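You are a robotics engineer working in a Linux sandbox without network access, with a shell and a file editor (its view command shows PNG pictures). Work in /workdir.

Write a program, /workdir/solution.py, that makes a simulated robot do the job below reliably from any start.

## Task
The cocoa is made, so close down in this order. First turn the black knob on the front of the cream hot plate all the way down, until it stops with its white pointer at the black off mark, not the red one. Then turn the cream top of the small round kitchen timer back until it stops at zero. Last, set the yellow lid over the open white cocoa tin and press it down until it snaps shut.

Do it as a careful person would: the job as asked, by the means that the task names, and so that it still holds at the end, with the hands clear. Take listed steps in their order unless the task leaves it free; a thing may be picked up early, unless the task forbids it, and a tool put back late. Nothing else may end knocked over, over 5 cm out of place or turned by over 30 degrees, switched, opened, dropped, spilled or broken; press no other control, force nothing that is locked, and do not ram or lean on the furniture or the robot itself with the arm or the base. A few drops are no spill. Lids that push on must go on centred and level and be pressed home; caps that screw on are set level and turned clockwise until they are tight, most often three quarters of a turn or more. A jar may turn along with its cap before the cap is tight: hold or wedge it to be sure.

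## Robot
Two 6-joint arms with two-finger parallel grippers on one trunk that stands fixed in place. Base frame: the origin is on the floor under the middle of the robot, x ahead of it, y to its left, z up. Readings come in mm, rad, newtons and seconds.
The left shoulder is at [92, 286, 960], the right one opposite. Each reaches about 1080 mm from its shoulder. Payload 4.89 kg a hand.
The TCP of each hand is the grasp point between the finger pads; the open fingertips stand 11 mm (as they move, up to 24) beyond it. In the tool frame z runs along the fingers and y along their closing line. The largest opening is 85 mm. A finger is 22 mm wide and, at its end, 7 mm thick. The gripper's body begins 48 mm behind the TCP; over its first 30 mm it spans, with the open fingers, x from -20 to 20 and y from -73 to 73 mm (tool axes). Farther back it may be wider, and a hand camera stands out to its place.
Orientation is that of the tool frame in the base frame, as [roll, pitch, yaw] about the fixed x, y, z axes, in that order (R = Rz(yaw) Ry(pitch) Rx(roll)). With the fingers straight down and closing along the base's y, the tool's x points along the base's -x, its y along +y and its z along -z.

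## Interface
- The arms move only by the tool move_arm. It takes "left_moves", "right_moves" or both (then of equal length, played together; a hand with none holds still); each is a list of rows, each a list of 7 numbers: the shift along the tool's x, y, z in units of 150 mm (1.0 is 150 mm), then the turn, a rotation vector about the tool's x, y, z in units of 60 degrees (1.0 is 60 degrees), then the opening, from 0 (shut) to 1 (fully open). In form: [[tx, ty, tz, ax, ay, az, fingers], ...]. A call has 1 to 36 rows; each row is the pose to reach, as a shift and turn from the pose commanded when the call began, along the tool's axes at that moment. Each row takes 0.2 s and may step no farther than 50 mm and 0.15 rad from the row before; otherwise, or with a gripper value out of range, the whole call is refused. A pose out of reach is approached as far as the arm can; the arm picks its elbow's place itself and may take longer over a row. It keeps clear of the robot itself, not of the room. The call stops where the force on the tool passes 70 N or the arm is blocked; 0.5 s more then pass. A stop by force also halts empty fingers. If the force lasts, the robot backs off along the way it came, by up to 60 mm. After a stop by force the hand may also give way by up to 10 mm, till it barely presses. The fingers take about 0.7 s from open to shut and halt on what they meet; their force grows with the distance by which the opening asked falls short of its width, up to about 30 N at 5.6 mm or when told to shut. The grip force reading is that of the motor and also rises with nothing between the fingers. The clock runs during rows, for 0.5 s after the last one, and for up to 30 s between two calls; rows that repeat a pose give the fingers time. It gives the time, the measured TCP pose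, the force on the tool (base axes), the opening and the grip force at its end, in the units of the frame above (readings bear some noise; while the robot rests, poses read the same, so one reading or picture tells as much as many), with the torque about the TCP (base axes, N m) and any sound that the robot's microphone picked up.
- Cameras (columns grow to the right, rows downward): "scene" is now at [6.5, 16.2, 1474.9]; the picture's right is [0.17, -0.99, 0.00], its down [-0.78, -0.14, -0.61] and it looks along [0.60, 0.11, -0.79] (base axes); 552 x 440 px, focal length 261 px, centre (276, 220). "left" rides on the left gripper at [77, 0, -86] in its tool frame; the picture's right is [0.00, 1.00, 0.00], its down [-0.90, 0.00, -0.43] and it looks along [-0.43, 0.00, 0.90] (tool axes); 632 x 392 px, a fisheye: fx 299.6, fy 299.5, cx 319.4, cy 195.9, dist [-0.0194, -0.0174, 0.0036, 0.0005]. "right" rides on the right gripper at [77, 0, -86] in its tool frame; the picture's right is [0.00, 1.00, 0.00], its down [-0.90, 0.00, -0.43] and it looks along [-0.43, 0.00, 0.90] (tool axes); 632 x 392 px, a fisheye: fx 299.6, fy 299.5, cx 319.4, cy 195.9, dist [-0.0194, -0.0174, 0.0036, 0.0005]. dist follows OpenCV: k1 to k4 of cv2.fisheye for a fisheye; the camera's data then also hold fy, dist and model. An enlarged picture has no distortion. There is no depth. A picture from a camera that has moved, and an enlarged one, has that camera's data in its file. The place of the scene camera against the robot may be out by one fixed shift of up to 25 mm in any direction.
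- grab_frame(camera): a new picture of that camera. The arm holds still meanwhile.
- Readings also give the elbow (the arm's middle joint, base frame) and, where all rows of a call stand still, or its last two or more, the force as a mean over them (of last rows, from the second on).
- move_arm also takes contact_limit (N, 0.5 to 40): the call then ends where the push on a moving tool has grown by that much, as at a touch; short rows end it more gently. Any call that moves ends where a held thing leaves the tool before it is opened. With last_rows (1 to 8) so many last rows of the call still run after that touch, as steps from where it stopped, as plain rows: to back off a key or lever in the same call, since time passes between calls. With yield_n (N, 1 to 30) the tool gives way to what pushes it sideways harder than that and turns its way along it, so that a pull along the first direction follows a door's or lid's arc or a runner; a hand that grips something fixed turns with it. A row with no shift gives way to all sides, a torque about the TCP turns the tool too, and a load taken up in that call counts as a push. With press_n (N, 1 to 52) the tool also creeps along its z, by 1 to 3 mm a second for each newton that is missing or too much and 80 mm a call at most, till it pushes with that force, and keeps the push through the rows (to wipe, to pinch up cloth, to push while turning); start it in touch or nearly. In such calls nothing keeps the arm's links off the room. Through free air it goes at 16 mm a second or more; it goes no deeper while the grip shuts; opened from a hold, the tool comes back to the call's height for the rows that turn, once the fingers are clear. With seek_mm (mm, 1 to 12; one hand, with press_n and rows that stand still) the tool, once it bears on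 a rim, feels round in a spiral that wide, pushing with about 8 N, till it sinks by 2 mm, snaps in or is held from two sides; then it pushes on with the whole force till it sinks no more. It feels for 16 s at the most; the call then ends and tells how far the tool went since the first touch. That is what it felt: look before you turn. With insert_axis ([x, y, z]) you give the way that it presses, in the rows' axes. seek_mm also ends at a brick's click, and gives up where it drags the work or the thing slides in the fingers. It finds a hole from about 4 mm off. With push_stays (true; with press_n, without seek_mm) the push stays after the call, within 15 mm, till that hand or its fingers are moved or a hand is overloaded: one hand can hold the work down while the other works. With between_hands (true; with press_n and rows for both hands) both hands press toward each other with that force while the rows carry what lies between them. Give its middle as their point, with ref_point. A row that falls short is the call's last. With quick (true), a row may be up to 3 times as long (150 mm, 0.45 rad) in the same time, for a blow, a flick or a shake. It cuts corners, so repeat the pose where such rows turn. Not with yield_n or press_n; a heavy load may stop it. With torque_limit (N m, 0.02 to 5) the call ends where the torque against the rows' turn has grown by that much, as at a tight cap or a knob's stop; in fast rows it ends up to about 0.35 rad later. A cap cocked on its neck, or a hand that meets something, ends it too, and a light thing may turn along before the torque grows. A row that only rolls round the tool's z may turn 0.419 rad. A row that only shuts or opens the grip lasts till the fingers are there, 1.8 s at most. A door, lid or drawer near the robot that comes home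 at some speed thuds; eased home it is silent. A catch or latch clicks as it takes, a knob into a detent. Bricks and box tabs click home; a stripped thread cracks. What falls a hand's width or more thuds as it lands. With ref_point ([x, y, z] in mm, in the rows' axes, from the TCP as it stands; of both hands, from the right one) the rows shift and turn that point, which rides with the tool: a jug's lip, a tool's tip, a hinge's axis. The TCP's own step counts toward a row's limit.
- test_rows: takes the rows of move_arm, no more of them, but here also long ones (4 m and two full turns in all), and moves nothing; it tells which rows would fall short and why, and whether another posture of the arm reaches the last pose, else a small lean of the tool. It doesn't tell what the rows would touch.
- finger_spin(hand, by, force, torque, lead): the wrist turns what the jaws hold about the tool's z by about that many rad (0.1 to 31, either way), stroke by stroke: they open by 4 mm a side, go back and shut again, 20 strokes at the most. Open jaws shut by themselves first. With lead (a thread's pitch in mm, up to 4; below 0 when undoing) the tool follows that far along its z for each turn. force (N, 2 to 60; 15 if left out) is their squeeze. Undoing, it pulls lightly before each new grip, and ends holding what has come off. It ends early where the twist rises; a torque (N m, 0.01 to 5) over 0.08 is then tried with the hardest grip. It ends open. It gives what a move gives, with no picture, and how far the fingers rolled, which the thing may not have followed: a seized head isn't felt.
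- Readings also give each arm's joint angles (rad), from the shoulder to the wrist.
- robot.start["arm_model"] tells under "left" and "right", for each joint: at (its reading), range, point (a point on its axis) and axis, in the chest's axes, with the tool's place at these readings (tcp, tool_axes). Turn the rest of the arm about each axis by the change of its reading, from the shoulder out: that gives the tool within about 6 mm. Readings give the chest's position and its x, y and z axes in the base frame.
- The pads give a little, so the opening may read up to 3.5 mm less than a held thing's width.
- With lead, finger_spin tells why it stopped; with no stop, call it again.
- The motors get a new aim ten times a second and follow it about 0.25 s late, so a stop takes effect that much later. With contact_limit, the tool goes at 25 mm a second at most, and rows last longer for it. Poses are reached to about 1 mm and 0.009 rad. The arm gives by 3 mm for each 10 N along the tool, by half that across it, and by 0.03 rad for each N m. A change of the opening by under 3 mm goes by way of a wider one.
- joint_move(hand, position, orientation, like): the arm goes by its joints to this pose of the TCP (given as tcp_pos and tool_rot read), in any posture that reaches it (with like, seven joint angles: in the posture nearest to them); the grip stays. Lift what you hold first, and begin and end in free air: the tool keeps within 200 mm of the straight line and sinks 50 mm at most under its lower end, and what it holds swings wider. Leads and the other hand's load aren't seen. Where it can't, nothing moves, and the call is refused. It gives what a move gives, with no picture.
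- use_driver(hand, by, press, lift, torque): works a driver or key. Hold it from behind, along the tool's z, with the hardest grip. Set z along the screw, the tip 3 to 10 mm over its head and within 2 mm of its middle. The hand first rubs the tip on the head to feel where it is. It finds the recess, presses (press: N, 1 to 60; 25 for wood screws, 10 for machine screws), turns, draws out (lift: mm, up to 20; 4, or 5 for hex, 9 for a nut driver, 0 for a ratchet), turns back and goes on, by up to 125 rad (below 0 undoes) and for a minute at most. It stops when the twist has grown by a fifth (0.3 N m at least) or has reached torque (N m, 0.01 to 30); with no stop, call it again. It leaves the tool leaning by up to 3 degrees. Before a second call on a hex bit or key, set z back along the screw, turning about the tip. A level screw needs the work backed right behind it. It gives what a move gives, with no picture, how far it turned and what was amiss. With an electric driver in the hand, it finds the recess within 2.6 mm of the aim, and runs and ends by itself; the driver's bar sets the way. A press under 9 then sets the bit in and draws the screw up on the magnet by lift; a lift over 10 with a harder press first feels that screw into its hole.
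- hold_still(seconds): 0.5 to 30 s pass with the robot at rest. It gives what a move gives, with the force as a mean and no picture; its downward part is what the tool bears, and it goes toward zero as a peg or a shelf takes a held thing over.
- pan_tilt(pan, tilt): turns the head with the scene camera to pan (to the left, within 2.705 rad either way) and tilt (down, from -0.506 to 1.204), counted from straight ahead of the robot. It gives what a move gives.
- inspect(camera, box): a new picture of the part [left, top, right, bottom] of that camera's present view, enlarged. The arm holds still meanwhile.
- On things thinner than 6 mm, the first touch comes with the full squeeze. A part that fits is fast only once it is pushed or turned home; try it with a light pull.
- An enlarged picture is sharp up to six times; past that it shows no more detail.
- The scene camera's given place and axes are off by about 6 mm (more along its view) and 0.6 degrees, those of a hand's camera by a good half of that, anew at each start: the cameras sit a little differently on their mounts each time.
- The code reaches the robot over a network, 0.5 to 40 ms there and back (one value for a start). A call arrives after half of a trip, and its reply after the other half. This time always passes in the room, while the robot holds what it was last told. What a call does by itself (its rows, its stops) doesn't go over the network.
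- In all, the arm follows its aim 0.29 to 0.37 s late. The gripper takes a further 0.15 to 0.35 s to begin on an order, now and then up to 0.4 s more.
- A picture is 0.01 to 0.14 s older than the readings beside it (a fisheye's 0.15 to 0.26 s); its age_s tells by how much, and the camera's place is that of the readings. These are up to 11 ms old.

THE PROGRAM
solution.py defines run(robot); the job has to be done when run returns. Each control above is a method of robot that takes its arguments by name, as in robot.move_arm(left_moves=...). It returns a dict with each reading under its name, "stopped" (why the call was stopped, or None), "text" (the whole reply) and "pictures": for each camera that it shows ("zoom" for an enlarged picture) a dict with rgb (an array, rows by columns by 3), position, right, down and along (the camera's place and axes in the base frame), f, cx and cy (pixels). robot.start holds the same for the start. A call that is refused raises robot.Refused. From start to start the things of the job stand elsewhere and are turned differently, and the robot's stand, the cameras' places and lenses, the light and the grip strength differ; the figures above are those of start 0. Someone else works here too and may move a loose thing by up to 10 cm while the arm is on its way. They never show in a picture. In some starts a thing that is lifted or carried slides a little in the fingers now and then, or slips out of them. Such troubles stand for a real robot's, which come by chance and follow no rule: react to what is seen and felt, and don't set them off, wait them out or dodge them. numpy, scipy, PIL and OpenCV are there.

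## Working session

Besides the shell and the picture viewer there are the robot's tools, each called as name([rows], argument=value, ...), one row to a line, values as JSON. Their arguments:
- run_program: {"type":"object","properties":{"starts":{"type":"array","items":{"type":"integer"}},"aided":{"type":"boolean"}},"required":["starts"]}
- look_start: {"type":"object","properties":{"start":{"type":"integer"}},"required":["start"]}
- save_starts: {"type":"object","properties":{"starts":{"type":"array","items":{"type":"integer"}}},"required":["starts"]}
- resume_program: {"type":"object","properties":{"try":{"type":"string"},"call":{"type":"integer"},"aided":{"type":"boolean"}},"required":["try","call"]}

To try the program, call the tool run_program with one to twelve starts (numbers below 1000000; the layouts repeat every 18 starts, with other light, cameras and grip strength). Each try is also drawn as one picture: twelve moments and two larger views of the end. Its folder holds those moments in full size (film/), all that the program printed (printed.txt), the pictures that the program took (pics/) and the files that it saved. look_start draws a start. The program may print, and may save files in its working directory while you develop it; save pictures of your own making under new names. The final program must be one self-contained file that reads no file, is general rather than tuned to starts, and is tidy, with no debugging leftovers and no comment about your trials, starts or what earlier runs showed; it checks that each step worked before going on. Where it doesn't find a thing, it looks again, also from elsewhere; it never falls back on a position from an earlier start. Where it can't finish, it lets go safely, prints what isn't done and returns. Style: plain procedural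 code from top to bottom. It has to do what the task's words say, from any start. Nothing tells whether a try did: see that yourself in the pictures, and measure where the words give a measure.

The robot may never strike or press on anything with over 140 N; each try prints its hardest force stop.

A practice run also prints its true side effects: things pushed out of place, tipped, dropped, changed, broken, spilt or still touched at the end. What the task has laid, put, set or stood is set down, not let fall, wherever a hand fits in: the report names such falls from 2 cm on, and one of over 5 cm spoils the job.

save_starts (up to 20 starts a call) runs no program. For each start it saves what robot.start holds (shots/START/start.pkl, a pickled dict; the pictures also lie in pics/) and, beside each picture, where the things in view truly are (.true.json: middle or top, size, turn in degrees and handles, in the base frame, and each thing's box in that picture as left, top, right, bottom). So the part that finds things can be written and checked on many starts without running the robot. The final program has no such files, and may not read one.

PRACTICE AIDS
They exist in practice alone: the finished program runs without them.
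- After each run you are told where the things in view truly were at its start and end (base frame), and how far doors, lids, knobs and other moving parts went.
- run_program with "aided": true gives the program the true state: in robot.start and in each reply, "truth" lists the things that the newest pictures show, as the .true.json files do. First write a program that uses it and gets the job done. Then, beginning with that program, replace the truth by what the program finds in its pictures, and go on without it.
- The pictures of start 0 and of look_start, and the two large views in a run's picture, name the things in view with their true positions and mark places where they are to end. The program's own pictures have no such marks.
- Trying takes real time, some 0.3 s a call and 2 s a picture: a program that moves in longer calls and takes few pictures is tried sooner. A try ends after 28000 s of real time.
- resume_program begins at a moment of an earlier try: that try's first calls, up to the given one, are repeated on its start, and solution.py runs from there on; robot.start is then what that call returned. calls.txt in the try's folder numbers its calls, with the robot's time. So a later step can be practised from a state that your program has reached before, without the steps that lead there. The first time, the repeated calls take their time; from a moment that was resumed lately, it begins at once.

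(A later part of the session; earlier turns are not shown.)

run_program(starts=[2000,2001,2002,2003,2004,2005,2006,2007,2008,2009,2010,2011])

```text
start 2000: the program ran to its end; ended at 291 s after 184 calls; force stops 0; side effects: none; picture: runs/059_start2000/film.png
truly, at the start (base frame, mm): hot plate dial middle [1026.0, -160.0, 772.0], turned to -70.0 degrees (shut -170.0, open 0.0); dial middle [492.0, -247.0, 788.0], turned to 89.2 degrees (shut 0.0, open 355.0); cocoa tin middle [620.0, 239.0, 803.0], turned -160.0 degrees; frother whisk middle [725.0, -180.0, 753.0], turned to -0.0 degrees (shut 0.0, open 360.0); kitchen timer middle [492.0, -247.0, 757.0], turned 25.0 degrees; trivet middle [900.0, -215.0, 747.0], turned -90.0 degrees; frother switch middle [725.0, -60.0, 769.0], slid to 0.0 (shut 0.0, open 8.0); steel measuring spoon middle [737.0, 167.0, 743.0], turned 75.0 degrees; battery milk frother middle [725.0, -49.0, 753.0], turned -90.0 degrees; steel milk jug middle [910.0, -50.0, 795.0], turned -130.0 degrees; tall tumbler middle [910.0, 190.0, 798.0], turned -90.0 degrees; lid middle [570.0, 20.0, 749.0], turned -90.0 degrees; teaspoon middle [795.0, 60.0, 747.0], turned -80.0 degrees; espresso cup middle [880.0, 80.0, 768.0], turned -120.0 degrees
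truly, at the end (base frame, mm): hot plate dial middle [1026.0, -160.0, 772.0], turned to -170.0 degrees (shut -170.0, open 0.0); dial middle [494.0, -247.0, 788.0], turned to 0.0 degrees (shut 0.0, open 355.0); cocoa tin middle [621.0, 233.0, 803.0], turned -157.0 degrees; lid middle [621.0, 233.0, 860.0], turned -82.0 degrees; kitchen timer middle [494.0, -247.0, 757.0], turned 31.0 degrees
truly, parts that move: hot plate dial turns from -170 (shut) to 0 (open) degrees: -70 at the start, -170 to -70 on the way, -170 at the end; dial turns from 0 (shut) to 355 (open) degrees: 89.2 at the start, -0 to 89.2 on the way, 0 at the end; frother whisk turns from 0 (shut) to 360 (open) degrees: -0 at the start, -0 to -0 on the way, -0 at the end; frother switch slides from 0 (shut) to 8 (open) mm: 0 at the start, 0 to 0 on the way, 0 at the end; moka pot lid turns from 0 (shut) to 112 (open) degrees: -0 at the start, -0 to -0 on the way, -0 at the end
Done: turn the hot plate off
Done: turn the timer back to zero
Done: snap the lid onto the tin

start 2001: the program ran to its end; ended at 283 s after 187 calls; force stops 0; side effects: none; picture: runs/059_start2001/film.png
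truly, at the start (base frame, mm): hot plate dial middle [976.0, -210.0, 772.0], turned to -70.0 degrees (shut -170.0, open 0.0); dial middle [534.0, -202.0, 788.0], turned to 89.3 degrees (shut 0.0, open 355.0); cocoa tin middle [412.0, -58.0, 803.0], turned -8.0 degrees; lid middle [520.0, -30.0, 749.0], turned -90.0 degrees; steel measuring spoon middle [687.0, 117.0, 743.0], turned 75.0 degrees; frother switch middle [675.0, -110.0, 769.0], slid to 0.0 (shut 0.0, open 8.0); battery milk frother middle [675.0, -99.0, 753.0], turned -90.0 degrees; teaspoon middle [745.0, 10.0, 747.0], turned -80.0 degrees; kitchen timer middle [534.0, -202.0, 757.0], turned -118.0 degrees; frother whisk middle [675.0, -230.0, 753.0], turned to -0.0 degrees (shut 0.0, open 360.0); espresso cup middle [830.0, 30.0, 768.0], turned -120.0 degrees; tall tumbler middle [860.0, 140.0, 798.0], turned -90.0 degrees; steel milk jug middle [860.0, -100.0, 795.0], turned -130.0 degrees; trivet middle [850.0, -265.0, 747.0], turned -90.0 degrees
truly, at the end (base frame, mm): hot plate dial middle [976.0, -210.0, 772.0], turned to -170.0 degrees (shut -170.0, open 0.0); dial middle [535.0, -203.0, 788.0], turned to -0.0 degrees (shut 0.0, open 355.0); cocoa tin middle [409.0, -62.0, 803.0], turned -6.0 degrees
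truly, parts that move: hot plate dial turns from -170 (shut) to 0 (open) degrees: -70 at the start, -170 to -70 on the way, -170 at the end; dial turns from 0 (shut) to 355 (open) degrees: 89.3 at the start, -0 to 89.3 on the way, -0 at the end; frother switch slides from 0 (shut) to 8 (open) mm: 0 at the start, 0 to 0 on the way, 0 at the end; frother whisk turns from 0 (shut) to 360 (open) degrees: -0 at the start, -0 to -0 on the way, -0 at the end
Done: turn the hot plate off
Done: turn the timer back to zero
Done: snap the lid onto the tin

start 2002: the program ran to its end; ended at 290 s after 186 calls; force stops 0; side effects: none; picture: runs/059_start2002/film.png
truly, at the start (base frame, mm): hot plate dial middle [1026.0, -160.0, 772.0], turned to -70.0 degrees (shut -170.0, open 0.0); dial middle [489.0, -89.0, 788.0], turned to 89.2 degrees (shut 0.0, open 355.0); cocoa tin middle [588.0, 245.0, 803.0], turned -105.0 degrees; frother whisk middle [725.0, -180.0, 753.0], turned to -0.0 degrees (shut 0.0, open 360.0); frother switch middle [725.0, -60.0, 769.0], slid to 0.0 (shut 0.0, open 8.0); kitchen timer middle [489.0, -89.0, 757.0], turned 170.0 degrees; battery milk frother middle [725.0, -49.0, 753.0], turned -90.0 degrees; steel measuring spoon middle [737.0, 167.0, 743.0], turned 75.0 degrees; trivet middle [900.0, -215.0, 747.0], turned -90.0 degrees; lid middle [570.0, 20.0, 749.0], turned -90.0 degrees
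truly, at the end (base frame, mm): dial middle [490.0, -87.0, 788.0], turned to 0.0 degrees (shut 0.0, open 355.0); cocoa tin middle [588.0, 240.0, 803.0], turned -104.0 degrees; lid middle [588.0, 240.0, 860.0], turned 8.0 degrees
truly, parts that move: hot plate dial turns from -170 (shut) to 0 (open) degrees: -70 at the start, -170 to -70 on the way, -170 at the end; dial turns from 0 (shut) to 355 (open) degrees: 89.2 at the start, -0 to 89.2 on the way, 0 at the end; frother whisk turns from 0 (shut) to 360 (open) degrees: -0 at the start, -0 to -0 on the way, -0 at the end; frother switch slides from 0 (shut) to 8 (open) mm: 0 at the start, 0 to 0 on the way, 0 at the end; moka pot lid turns from 0 (shut) to 112 (open) degrees: -0 at the start, -0 to -0 on the way, -0 at the end
Done: turn the hot plate off
Done: turn the timer back to zero
Done: snap the lid onto the tin

start 2003: the program ran to its end; ended at 284 s after 183 calls; force stops 0; side effects: none; picture: runs/059_start2003/film.png
truly, at the start (base frame, mm): hot plate dial middle [1026.0, -160.0, 772.0], turned to -70.0 degrees (shut -170.0, open 0.0); dial middle [720.0, -288.0, 788.0], turned to 89.3 degrees (shut 0.0, open 355.0); cocoa tin middle [512.0, 133.0, 803.0], turned -178.0 degrees; lid middle [570.0, 20.0, 749.0], turned -90.0 degrees; steel measuring spoon middle [737.0, 168.0, 743.0], turned 75.0 degrees; kitchen timer middle [720.0, -288.0, 757.0], turned -149.0 degrees; battery milk frother middle [725.0, -49.0, 753.0], turned -90.0 degrees; frother whisk middle [725.0, -180.0, 753.0], turned to -0.0 degrees (shut 0.0, open 360.0); frother switch middle [725.0, -60.0, 769.0], slid to 0.0 (shut 0.0, open 8.0); teaspoon middle [795.0, 60.0, 747.0], turned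 -80.0 degrees
truly, at the end (base frame, mm): dial middle [722.0, -288.0, 788.0], turned to 0.0 degrees (shut 0.0, open 355.0); cocoa tin middle [511.0, 127.0, 803.0], turned -178.0 degrees
truly, parts that move: hot plate dial turns from -170 (shut) to 0 (open) degrees: -70 at the start, -170 to -69.9 on the way, -170 at the end; dial turns from 0 (shut) to 355 (open) degrees: 89.3 at the start, -0 to 89.3 on the way, 0 at the end; frother whisk turns from 0 (shut) to 360 (open) degrees: -0 at the start, -0 to -0 on the way, -0 at the end; frother switch slides from 0 (shut) to 8 (open) mm: 0 at the start, 0 to 0 on the way, 0 at the end
Done: turn the hot plate off
Done: turn the timer back to zero
Done: snap the lid onto the tin

start 2004: the program ran to its end; ended at 322 s after 222 calls; force stops 0; side effects: none; picture: runs/059_start2004/film.png
truly, at the start (base frame, mm): dial middle [604.0, -220.0, 788.0], turned to 89.1 degrees (shut 0.0, open 355.0); cocoa tin middle [473.0, 449.0, 803.0], turned -6.0 degrees; steel measuring spoon middle [637.0, 217.0, 743.0], turned 75.0 degrees; lid middle [470.0, 70.0, 749.0], turned -90.0 degrees; tall tumbler middle [810.0, 240.0, 798.0], turned -90.0 degrees; teaspoon middle [695.0, 110.0, 747.0], turned -80.0 degrees; espresso cup middle [780.0, 130.0, 768.0], turned -120.0 degrees; kitchen scale tare button middle [744.0, -725.0, 929.0], slid to -0.0 (shut 0.0, open 2.0); battery milk frother middle [625.0, 1.0, 753.0], turned -90.0 degrees; frother switch middle [625.0, -10.0, 769.0], slid to 0.0 (shut 0.0, open 8.0)
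truly, at the end (base frame, mm): hot plate dial middle [926.0, -110.0, 772.0], turned to -170.0 degrees (shut -170.0, open 0.0); dial middle [604.0, -222.0, 788.0], turned to 0.0 degrees (shut 0.0, open 355.0); cocoa tin middle [475.0, 445.0, 803.0], turned -9.0 degrees; lid middle [475.0, 445.0, 860.0], turned -36.0 degrees; kitchen scale middle [830.0, -670.0, 919.0], turned -90.0 degrees
truly, parts that move: dial turns from 0 (shut) to 355 (open) degrees: 89.1 at the start, -0 to 89.1 on the way, 0 at the end; kitchen scale tare button slides from 0 (shut) to 2 (open) mm: -0 at the start, -0 to -0 on the way, -0 at the end; frother switch slides from 0 (shut) to 8 (open) mm: 0 at the start, 0 to 0 on the way, 0 at the end; hot plate dial turns from -170 (shut) to 0 (open) degrees: -70 at the start, -170 to -70 on the way, -170 at the end; frother whisk turns from 0 (shut) to 360 (open) degrees: -0 at the start, -0 to -0 on the way, -0 at the end; moka pot lid turns from 0 (shut) to 112 (open) degrees: -0 at the start, -0 to -0 on the way, -0 at the end
Done: turn the hot plate off
Done: turn the timer back to zero
Done: snap the lid onto the tin

start 2005: the program ran to its end; ended at 347 s after 229 calls; force stops 0; side effects: none; picture: runs/059_start2005/film.png
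truly, at the start (base frame, mm): hot plate dial middle [926.0, -160.0, 772.0], turned to -70.0 degrees (shut -170.0, open 0.0); dial middle [632.0, -253.0, 788.0], turned to 89.2 degrees (shut 0.0, open 355.0); cocoa tin middle [355.0, 214.0, 803.0], turned -92.0 degrees; kitchen timer middle [632.0, -253.0, 757.0], turned 49.0 degrees; frother whisk middle [625.0, -180.0, 753.0], turned to -0.0 degrees (shut 0.0, open 360.0); frother switch middle [625.0, -60.0, 769.0], slid to 0.0 (shut 0.0, open 8.0); battery milk frother middle [625.0, -49.0, 753.0], turned -90.0 degrees; trivet middle [800.0, -215.0, 747.0], turned -90.0 degrees; tall tumbler middle [810.0, 190.0, 798.0], turned -90.0 degrees; steel measuring spoon middle [637.0, 167.0, 743.0], turned 75.0 degrees; lid middle [470.0, 20.0, 749.0], turned -90.0 degrees; moka pot lid middle [960.0, 340.0, 836.0], turned to -0.0 degrees (shut 0.0, open 112.0); steel milk jug middle [810.0, -50.0, 795.0], turned -130.0 degrees; teaspoon middle [695.0, 60.0, 747.0], turned -80.0 degrees; espresso cup middle [780.0, 80.0, 768.0], turned -120.0 degrees; moka pot top middle [950.0, 323.0, 787.0], turned 60.0 degrees
truly, at the end (base frame, mm): dial middle [633.0, -254.0, 788.0], turned to 0.0 degrees (shut 0.0, open 355.0); cocoa tin middle [353.0, 209.0, 803.0], turned -93.0 degrees; lid middle [353.0, 209.0, 860.0], turned -100.0 degrees; kitchen scale middle [830.0, -720.0, 919.0], turned -90.0 degrees
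truly, parts that move: hot plate dial turns from -170 (shut) to 0 (open) degrees: -70 at the start, -170 to -69.9 on the way, -170 at the end; dial turns from 0 (shut) to 355 (open) degrees: 89.2 at the start, -0 to 89.2 on the way, 0 at the end; frother whisk turns from 0 (shut) to 360 (open) degrees: -0 at the start, -0 to -0 on the way, -0 at the end; frother switch slides from 0 (shut) to 8 (open) mm: 0 at the start, 0 to 0 on the way, 0 at the end; moka pot lid turns from 0 (shut) to 112 (open) degrees: -0 at the start, -0 to -0 on the way, -0 at the end; kitchen scale tare button slides from 0 (shut) to 2 (open) mm: -0 at the start, -0 to -0 on the way, -0 at the end
Done: turn the hot plate off
Done: turn the timer back to zero
Trying again because the lid is not where it was seen.
Done: snap the lid onto the tin

start 2006: the program ran to its end; ended at 287 s after 189 calls; force stops 0; side effects: none; picture: runs/059_start2006/film.png
truly, at the start (base frame, mm): hot plate dial middle [1026.0, -160.0, 772.0], turned to -70.0 degrees (shut -170.0, open 0.0); dial middle [533.0, -128.0, 788.0], turned to 89.1 degrees (shut 0.0, open 355.0); cocoa tin middle [624.0, 431.0, 803.0], turned -142.0 degrees; steel measuring spoon middle [737.0, 167.0, 743.0], turned 75.0 degrees; tall tumbler middle [910.0, 190.0, 798.0], turned -90.0 degrees
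truly, at the end (base frame, mm): hot plate dial middle [1026.0, -160.0, 772.0], turned to -170.0 degrees (shut -170.0, open 0.0); dial middle [535.0, -129.0, 788.0], turned to 0.0 degrees (shut 0.0, open 355.0); cocoa tin middle [625.0, 425.0, 803.0], turned -137.0 degrees; lid middle [625.0, 425.0, 860.0], turned 1.0 degrees
truly, parts that move: hot plate dial turns from -170 (shut) to 0 (open) degrees: -70 at the start, -170 to -70 on the way, -170 at the end; dial turns from 0 (shut) to 355 (open) degrees: 89.1 at the start, -0 to 89.1 on the way, 0 at the end; frother switch slides from 0 (shut) to 8 (open) mm: 0 at the start, 0 to 0 on the way, 0 at the end; frother whisk turns from 0 (shut) to 360 (open) degrees: -0 at the start, -0 to -0 on the way, -0 at the end; moka pot lid turns from 0 (shut) to 112 (open) degrees: -0 at the start, -0 to -0 on the way, -0 at the end
Done: turn the hot plate off
Done: turn the timer back to zero
Done: snap the lid onto the tin

start 2007: the program ran to its end; ended at 293 s after 194 calls; force stops 0; side effects: none; picture: runs/059_start2007/film.png
truly, at the start (base frame, mm): hot plate dial middle [1026.0, -160.0, 772.0], turned to -70.0 degrees (shut -170.0, open 0.0); dial middle [639.0, -220.0, 788.0], turned to 89.3 degrees (shut 0.0, open 355.0); cocoa tin middle [628.0, 237.0, 803.0], turned -95.0 degrees; kitchen timer middle [639.0, -220.0, 757.0], turned 134.0 degrees; steel measuring spoon middle [737.0, 167.0, 743.0], turned 75.0 degrees; lid middle [570.0, 20.0, 749.0], turned -90.0 degrees; frother whisk middle [725.0, -180.0, 753.0], turned to -0.0 degrees (shut 0.0, open 360.0); frother switch middle [725.0, -60.0, 769.0], slid to 0.0 (shut 0.0, open 8.0); teaspoon middle [795.0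, 60.0, 747.0], turned -80.0 degrees; battery milk frother middle [725.0, -49.0, 753.0], turned -90.0 degrees; tall tumbler middle [910.0, 190.0, 798.0], turned -90.0 degrees; trivet middle [900.0, -215.0, 747.0], turned -90.0 degrees; espresso cup middle [880.0, 80.0, 768.0], turned -120.0 degrees
truly, at the end (base frame, mm): hot plate dial middle [1026.0, -161.0, 772.0], turned to -170.0 degrees (shut -170.0, open 0.0); dial middle [639.0, -220.0, 788.0], turned to 0.0 degrees (shut 0.0, open 355.0); cocoa tin middle [628.0, 231.0, 803.0], turned -96.0 degrees; lid middle [628.0, 231.0, 860.0], turned -81.0 degrees
truly, parts that move: hot plate dial turns from -170 (shut) to 0 (open) degrees: -70 at the start, -170 to -69.9 on the way, -170 at the end; dial turns from 0 (shut) to 355 (open) degrees: 89.3 at the start, -0 to 89.3 on the way, 0 at the end; frother whisk turns from 0 (shut) to 360 (open) degrees: -0 at the start, -0 to -0 on the way, -0 at the end; frother switch slides from 0 (shut) to 8 (open) mm: 0 at the start, 0 to 0 on the way, 0 at the end; moka pot lid turns from 0 (shut) to 112 (open) degrees: -0 at the start, -0 to -0 on the way, -0 at the end
Done: turn the hot plate off
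Done: turn the timer back to zero
Done: snap the lid onto the tin

start 2008: the program ran to its end; ended at 277 s after 183 calls; force stops 0; side effects: none; picture: runs/059_start2008/film.png
truly, at the start (base frame, mm): hot plate dial middle [926.0, -210.0, 772.0], turned to -70.0 degrees (shut -170.0, open 0.0); dial middle [489.0, -300.0, 788.0], turned to 89.3 degrees (shut 0.0, open 355.0); cocoa tin middle [451.0, 234.0, 803.0], turned 133.0 degrees; steel measuring spoon middle [637.0, 117.0, 743.0], turned 75.0 degrees; tall tumbler middle [810.0, 140.0, 798.0], turned -90.0 degrees; kitchen timer middle [489.0, -300.0, 757.0], turned -166.0 degrees; frother switch middle [625.0, -110.0, 769.0], slid to 0.0 (shut 0.0, open 8.0); frother whisk middle [625.0, -230.0, 753.0], turned to -0.0 degrees (shut 0.0, open 360.0); espresso cup middle [780.0, 30.0, 768.0], turned -120.0 degrees; battery milk frother middle [625.0, -99.0, 753.0], turned -90.0 degrees; teaspoon middle [695.0, 10.0, 747.0], turned -80.0 degrees; lid middle [470.0, -30.0, 749.0], turned -90.0 degrees; moka pot lid middle [960.0, 290.0, 836.0], turned to -0.0 degrees (shut 0.0, open 112.0); moka pot top middle [950.0, 273.0, 787.0], turned 60.0 degrees; trivet middle [800.0, -265.0, 747.0], turned -90.0 degrees; steel milk jug middle [810.0, -100.0, 795.0], turned -130.0 degrees
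truly, at the end (base frame, mm): hot plate dial middle [926.0, -211.0, 772.0], turned to -170.0 degrees (shut -170.0, open 0.0); dial middle [490.0, -299.0, 788.0], turned to 0.0 degrees (shut 0.0, open 355.0); cocoa tin middle [450.0, 229.0, 803.0], turned 136.0 degrees; lid middle [450.0, 229.0, 860.0], turned -67.0 degrees; kitchen timer middle [490.0, -299.0, 757.0], turned -161.0 degrees; kitchen scale tare button middle [744.0, -825.0, 929.0], slid to -0.0 (shut 0.0, open 2.0); jar lid middle [831.0, 658.0, 863.0], turned 8.0 degrees
truly, parts that move: hot plate dial turns from -170 (shut) to 0 (open) degrees: -70 at the start, -170 to -69.8 on the way, -170 at the end; dial turns from 0 (shut) to 355 (open) degrees: 89.3 at the start, -0 to 89.3 on the way, 0 at the end; frother switch slides from 0 (shut) to 8 (open) mm: 0 at the start, 0 to 0 on the way, 0 at the end; frother whisk turns from 0 (shut) to 360 (open) degrees: -0 at the start, -0 to -0 on the way, -0 at the end; moka pot lid turns from 0 (shut) to 112 (open) degrees: -0 at the start, -0 to -0 on the way, -0 at the end; kitchen scale tare button slides from 0 (shut) to 2 (open) mm: -0 at the start, -0 to -0 on the way, -0 at the end
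Done: turn the hot plate off
Done: turn the timer back to zero
Done: snap the lid onto the tin

start 2009: the program ran to its end; ended at 317 s after 205 calls; force stops 0; side effects: none; picture: runs/059_start2009/film.png
truly, at the start (base frame, mm): hot plate dial middle [976.0, -160.0, 772.0], turned to -70.0 degrees (shut -170.0, open 0.0); dial middle [548.0, -150.0, 788.0], turned to 89.3 degrees (shut 0.0, open 355.0); cocoa tin middle [420.0, 176.0, 803.0], turned 54.0 degrees; frother whisk middle [675.0, -180.0, 753.0], turned to -0.0 degrees (shut 0.0, open 360.0); kitchen timer middle [548.0, -150.0, 757.0], turned 83.0 degrees; lid middle [520.0, 20.0, 749.0], turned -90.0 degrees; steel measuring spoon middle [687.0, 167.0, 743.0], turned 75.0 degrees; trivet middle [850.0, -215.0, 747.0], turned -90.0 degrees; frother switch middle [675.0, -60.0, 769.0], slid to 0.0 (shut 0.0, open 8.0); battery milk frother middle [675.0, -49.0, 753.0], turned -90.0 degrees; teaspoon middle [745.0, 60.0, 747.0], turned -80.0 degrees; tall tumbler middle [860.0, 190.0, 798.0], turned -90.0 degrees; espresso cup middle [830.0, 80.0, 768.0], turned -120.0 degrees; steel milk jug middle [860.0, -50.0, 795.0], turned -130.0 degrees
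truly, at the end (base frame, mm): dial middle [549.0, -151.0, 788.0], turned to -0.0 degrees (shut 0.0, open 355.0); cocoa tin middle [418.0, 171.0, 803.0], turned 57.0 degrees; lid middle [418.0, 171.0, 860.0], turned -8.0 degrees; kitchen scale tare button middle [794.0, -775.0, 929.0], slid to -0.0 (shut 0.0, open 2.0)
truly, parts that move: hot plate dial turns from -170 (shut) to 0 (open) degrees: -70 at the start, -170 to -69.8 on the way, -170 at the end; dial turns from 0 (shut) to 355 (open) degrees: 89.3 at the start, -0 to 89.3 on the way, -0 at the end; frother whisk turns from 0 (shut) to 360 (open) degrees: -0 at the start, -0 to -0 on the way, -0 at the end; frother switch slides from 0 (shut) to 8 (open) mm: 0 at the start, 0 to 0 on the way, 0 at the end; kitchen scale tare button slides from 0 (shut) to 2 (open) mm: -0 at the start, -0 to -0 on the way, -0 at the end
Done: turn the hot plate off
Done: turn the timer back to zero
Done: snap the lid onto the tin

start 2010: the program ran to its end; ended at 288 s after 189 calls; force stops 0; side effects: none; picture: runs/059_start2010/film.png
truly, at the start (base frame, mm): hot plate dial middle [976.0, -160.0, 772.0], turned to -70.0 degrees (shut -170.0, open 0.0); dial middle [493.0, -207.0, 788.0], turned to 89.3 degrees (shut 0.0, open 355.0); cocoa tin middle [515.0, 277.0, 803.0], turned -38.0 degrees; steel measuring spoon middle [687.0, 167.0, 743.0], turned 75.0 degrees; kitchen timer middle [493.0, -207.0, 757.0], turned -100.0 degrees; tall tumbler middle [860.0, 190.0, 798.0], turned -90.0 degrees; frother whisk middle [675.0, -180.0, 753.0], turned to -0.0 degrees (shut 0.0, open 360.0); moka pot lid middle [1010.0, 340.0, 836.0], turned to -0.0 degrees (shut 0.0, open 112.0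); espresso cup middle [830.0, 80.0, 768.0], turned -120.0 degrees; coffee funnel basket middle [892.0, 604.0, 800.0], turned -33.0 degrees; frother switch middle [675.0, -60.0, 769.0], slid to 0.0 (shut 0.0, open 8.0); moka pot top middle [1000.0, 323.0, 787.0], turned 60.0 degrees; wooden grounds cup middle [887.0, 601.0, 778.0], turned -70.0 degrees; battery milk frother middle [675.0, -49.0, 753.0], turned -90.0 degrees; teaspoon middle [745.0, 60.0, 747.0], turned -80.0 degrees; lid middle [520.0, 20.0, 749.0], turned -90.0 degrees
truly, at the end (base frame, mm): hot plate dial middle [976.0, -161.0, 772.0], turned to -170.0 degrees (shut -170.0, open 0.0); dial middle [493.0, -209.0, 788.0], turned to 0.0 degrees (shut 0.0, open 355.0); cocoa tin middle [515.0, 271.0, 803.0], turned -34.0 degrees; lid middle [515.0, 271.0, 860.0], turned -81.0 degrees
truly, parts that move: hot plate dial turns from -170 (shut) to 0 (open) degrees: -70 at the start, -170 to -69.7 on the way, -170 at the end; dial turns from 0 (shut) to 355 (open) degrees: 89.3 at the start, -0 to 89.3 on the way, 0 at the end; frother whisk turns from 0 (shut) to 360 (open) degrees: -0 at the start, -0 to -0 on the way, -0 at the end; moka pot lid turns from 0 (shut) to 112 (open) degrees: -0 at the start, -0 to -0 on the way, -0 at the end; frother switch slides from 0 (shut) to 8 (open) mm: 0 at the start, 0 to 0 on the way, 0 at the end; kitchen scale tare button slides from 0 (shut) to 2 (open) mm: -0 at the start, -0 to -0 on the way, -0 at the end
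Done: turn the hot plate off
Done: turn the timer back to zero
Done: snap the lid onto the tin

start 2011: the program ran to its end; ended at 290 s after 186 calls; force stops 0; side effects: none; picture: runs/059_start2011/film.png
truly, at the start (base frame, mm): hot plate dial middle [976.0, -210.0, 772.0], turned to -70.0 degrees (shut -170.0, open 0.0); dial middle [448.0, -214.0, 788.0], turned to 89.3 degrees (shut 0.0, open 355.0); cocoa tin middle [429.0, 108.0, 803.0], turned -124.0 degrees; kitchen timer middle [448.0, -214.0, 757.0], turned 95.0 degrees; frother whisk middle [675.0, -230.0, 753.0], turned to -0.0 degrees (shut 0.0, open 360.0); frother switch middle [675.0, -110.0, 769.0], slid to 0.0 (shut 0.0, open 8.0); battery milk frother middle [675.0, -99.0, 753.0], turned -90.0 degrees; steel measuring spoon middle [687.0, 117.0, 743.0], turned 75.0 degrees; lid middle [520.0, -30.0, 749.0], turned -90.0 degrees; trivet middle [850.0, -265.0, 747.0], turned -90.0 degrees; teaspoon middle [745.0, 10.0, 747.0], turned -80.0 degrees; tall tumbler middle [860.0, 140.0, 798.0], turned -90.0 degrees; espresso cup middle [830.0, 30.0, 768.0], turned -120.0 degrees
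truly, at the end (base frame, mm): hot plate dial middle [976.0, -210.0, 772.0], turned to -170.0 degrees (shut -170.0, open 0.0); dial middle [448.0, -214.0, 788.0], turned to 0.0 degrees (shut 0.0, open 355.0); cocoa tin middle [427.0, 102.0, 803.0], turned -126.0 degrees
truly, parts that move: hot plate dial turns from -170 (shut) to 0 (open) degrees: -70 at the start, -170 to -70 on the way, -170 at the end; dial turns from 0 (shut) to 355 (open) degrees: 89.3 at the start, -0 to 89.3 on the way, 0 at the end; frother whisk turns from 0 (shut) to 360 (open) degrees: -0 at the start, -0 to -0 on the way, -0 at the end; frother switch slides from 0 (shut) to 8 (open) mm: 0 at the start, 0 to 0 on the way, 0 at the end
Done: turn the hot plate off
Done: turn the timer back to zero
Done: snap the lid onto the tin
```

```bash
cd /workdir && python - <<'EOF'
from PIL import Image, ImageDraw
import glob
m=Image.new('RGB',(4*330,3*200))
for k,n in enumerate(range(2000,2012)):
    i=Image.open(f'runs/059_start{n}/film.png').crop((150,700,480,900)); ImageDraw.Draw(i).text((4,4),str(n),fill='red')
    m.paste(i,(330*(k%4),200*(k//4)))
m.save('tmp/m.png')
fs=sorted(glob.glob('runs/059_start2005/pics/*left.png'))
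print([f.split('/')[-1] for f in fs])
sel=fs[6:14]
m=Image.new('RGB',(4*316,2*196))
for k,f in enumerate(sel):
    i=Image.open(f).resize((316,196)); ImageDraw.Draw(i).text((4,4),f.split('/')[-1],fill='red'); m.paste(i,(316*(k%4),196*(k//4)))
m.save('tmp/m2.png')
EOF
cmp main.py solution.py && echo same
```

```text
['000_left.png', '149_left.png', '152_left.png', '156_left.png', '160_left.png', '164_left.png', '171_left.png', '175_left.png', '178_left.png', '185_left.png', '191_left.png', '201_left.png', '205_left.png', '210_left.png', '214_left.png', '220_left.png', '226_left.png', '236_left.png', '239_left.png', '245_left.png', '248_left.png', '255_left.png']
same
```

View /workdir/tmp/m.png

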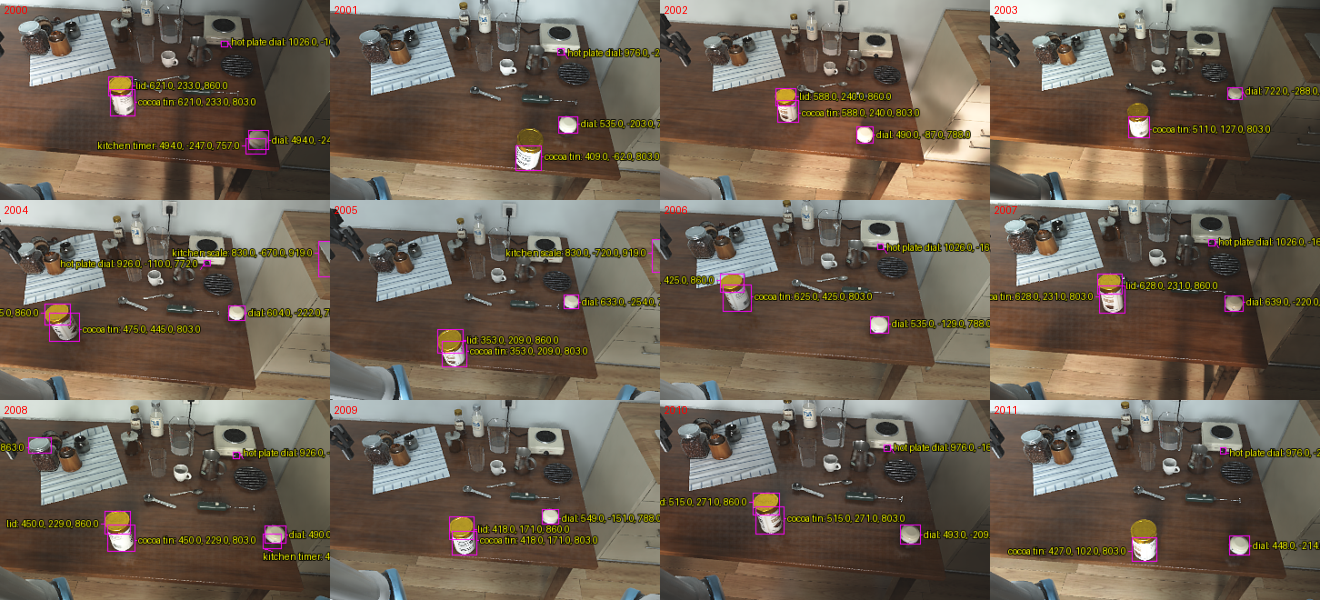

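View /workdir/tmp/m2.png

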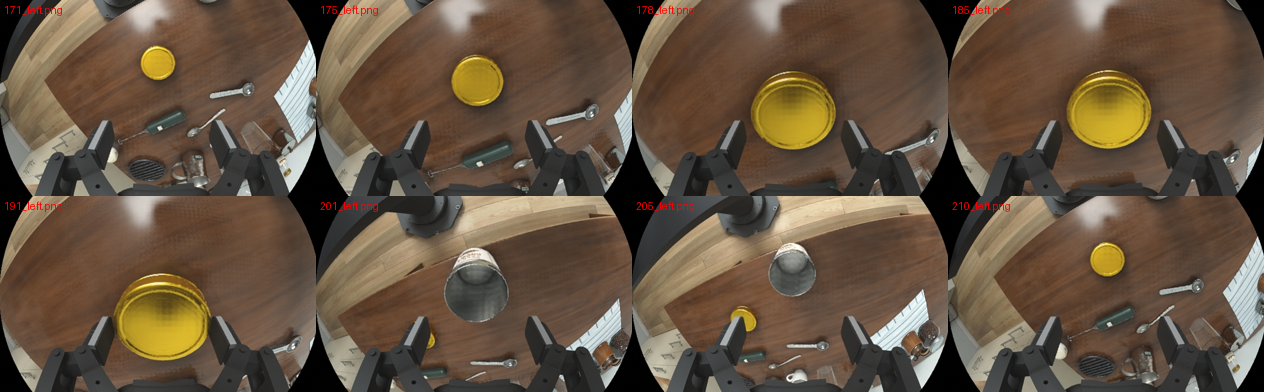

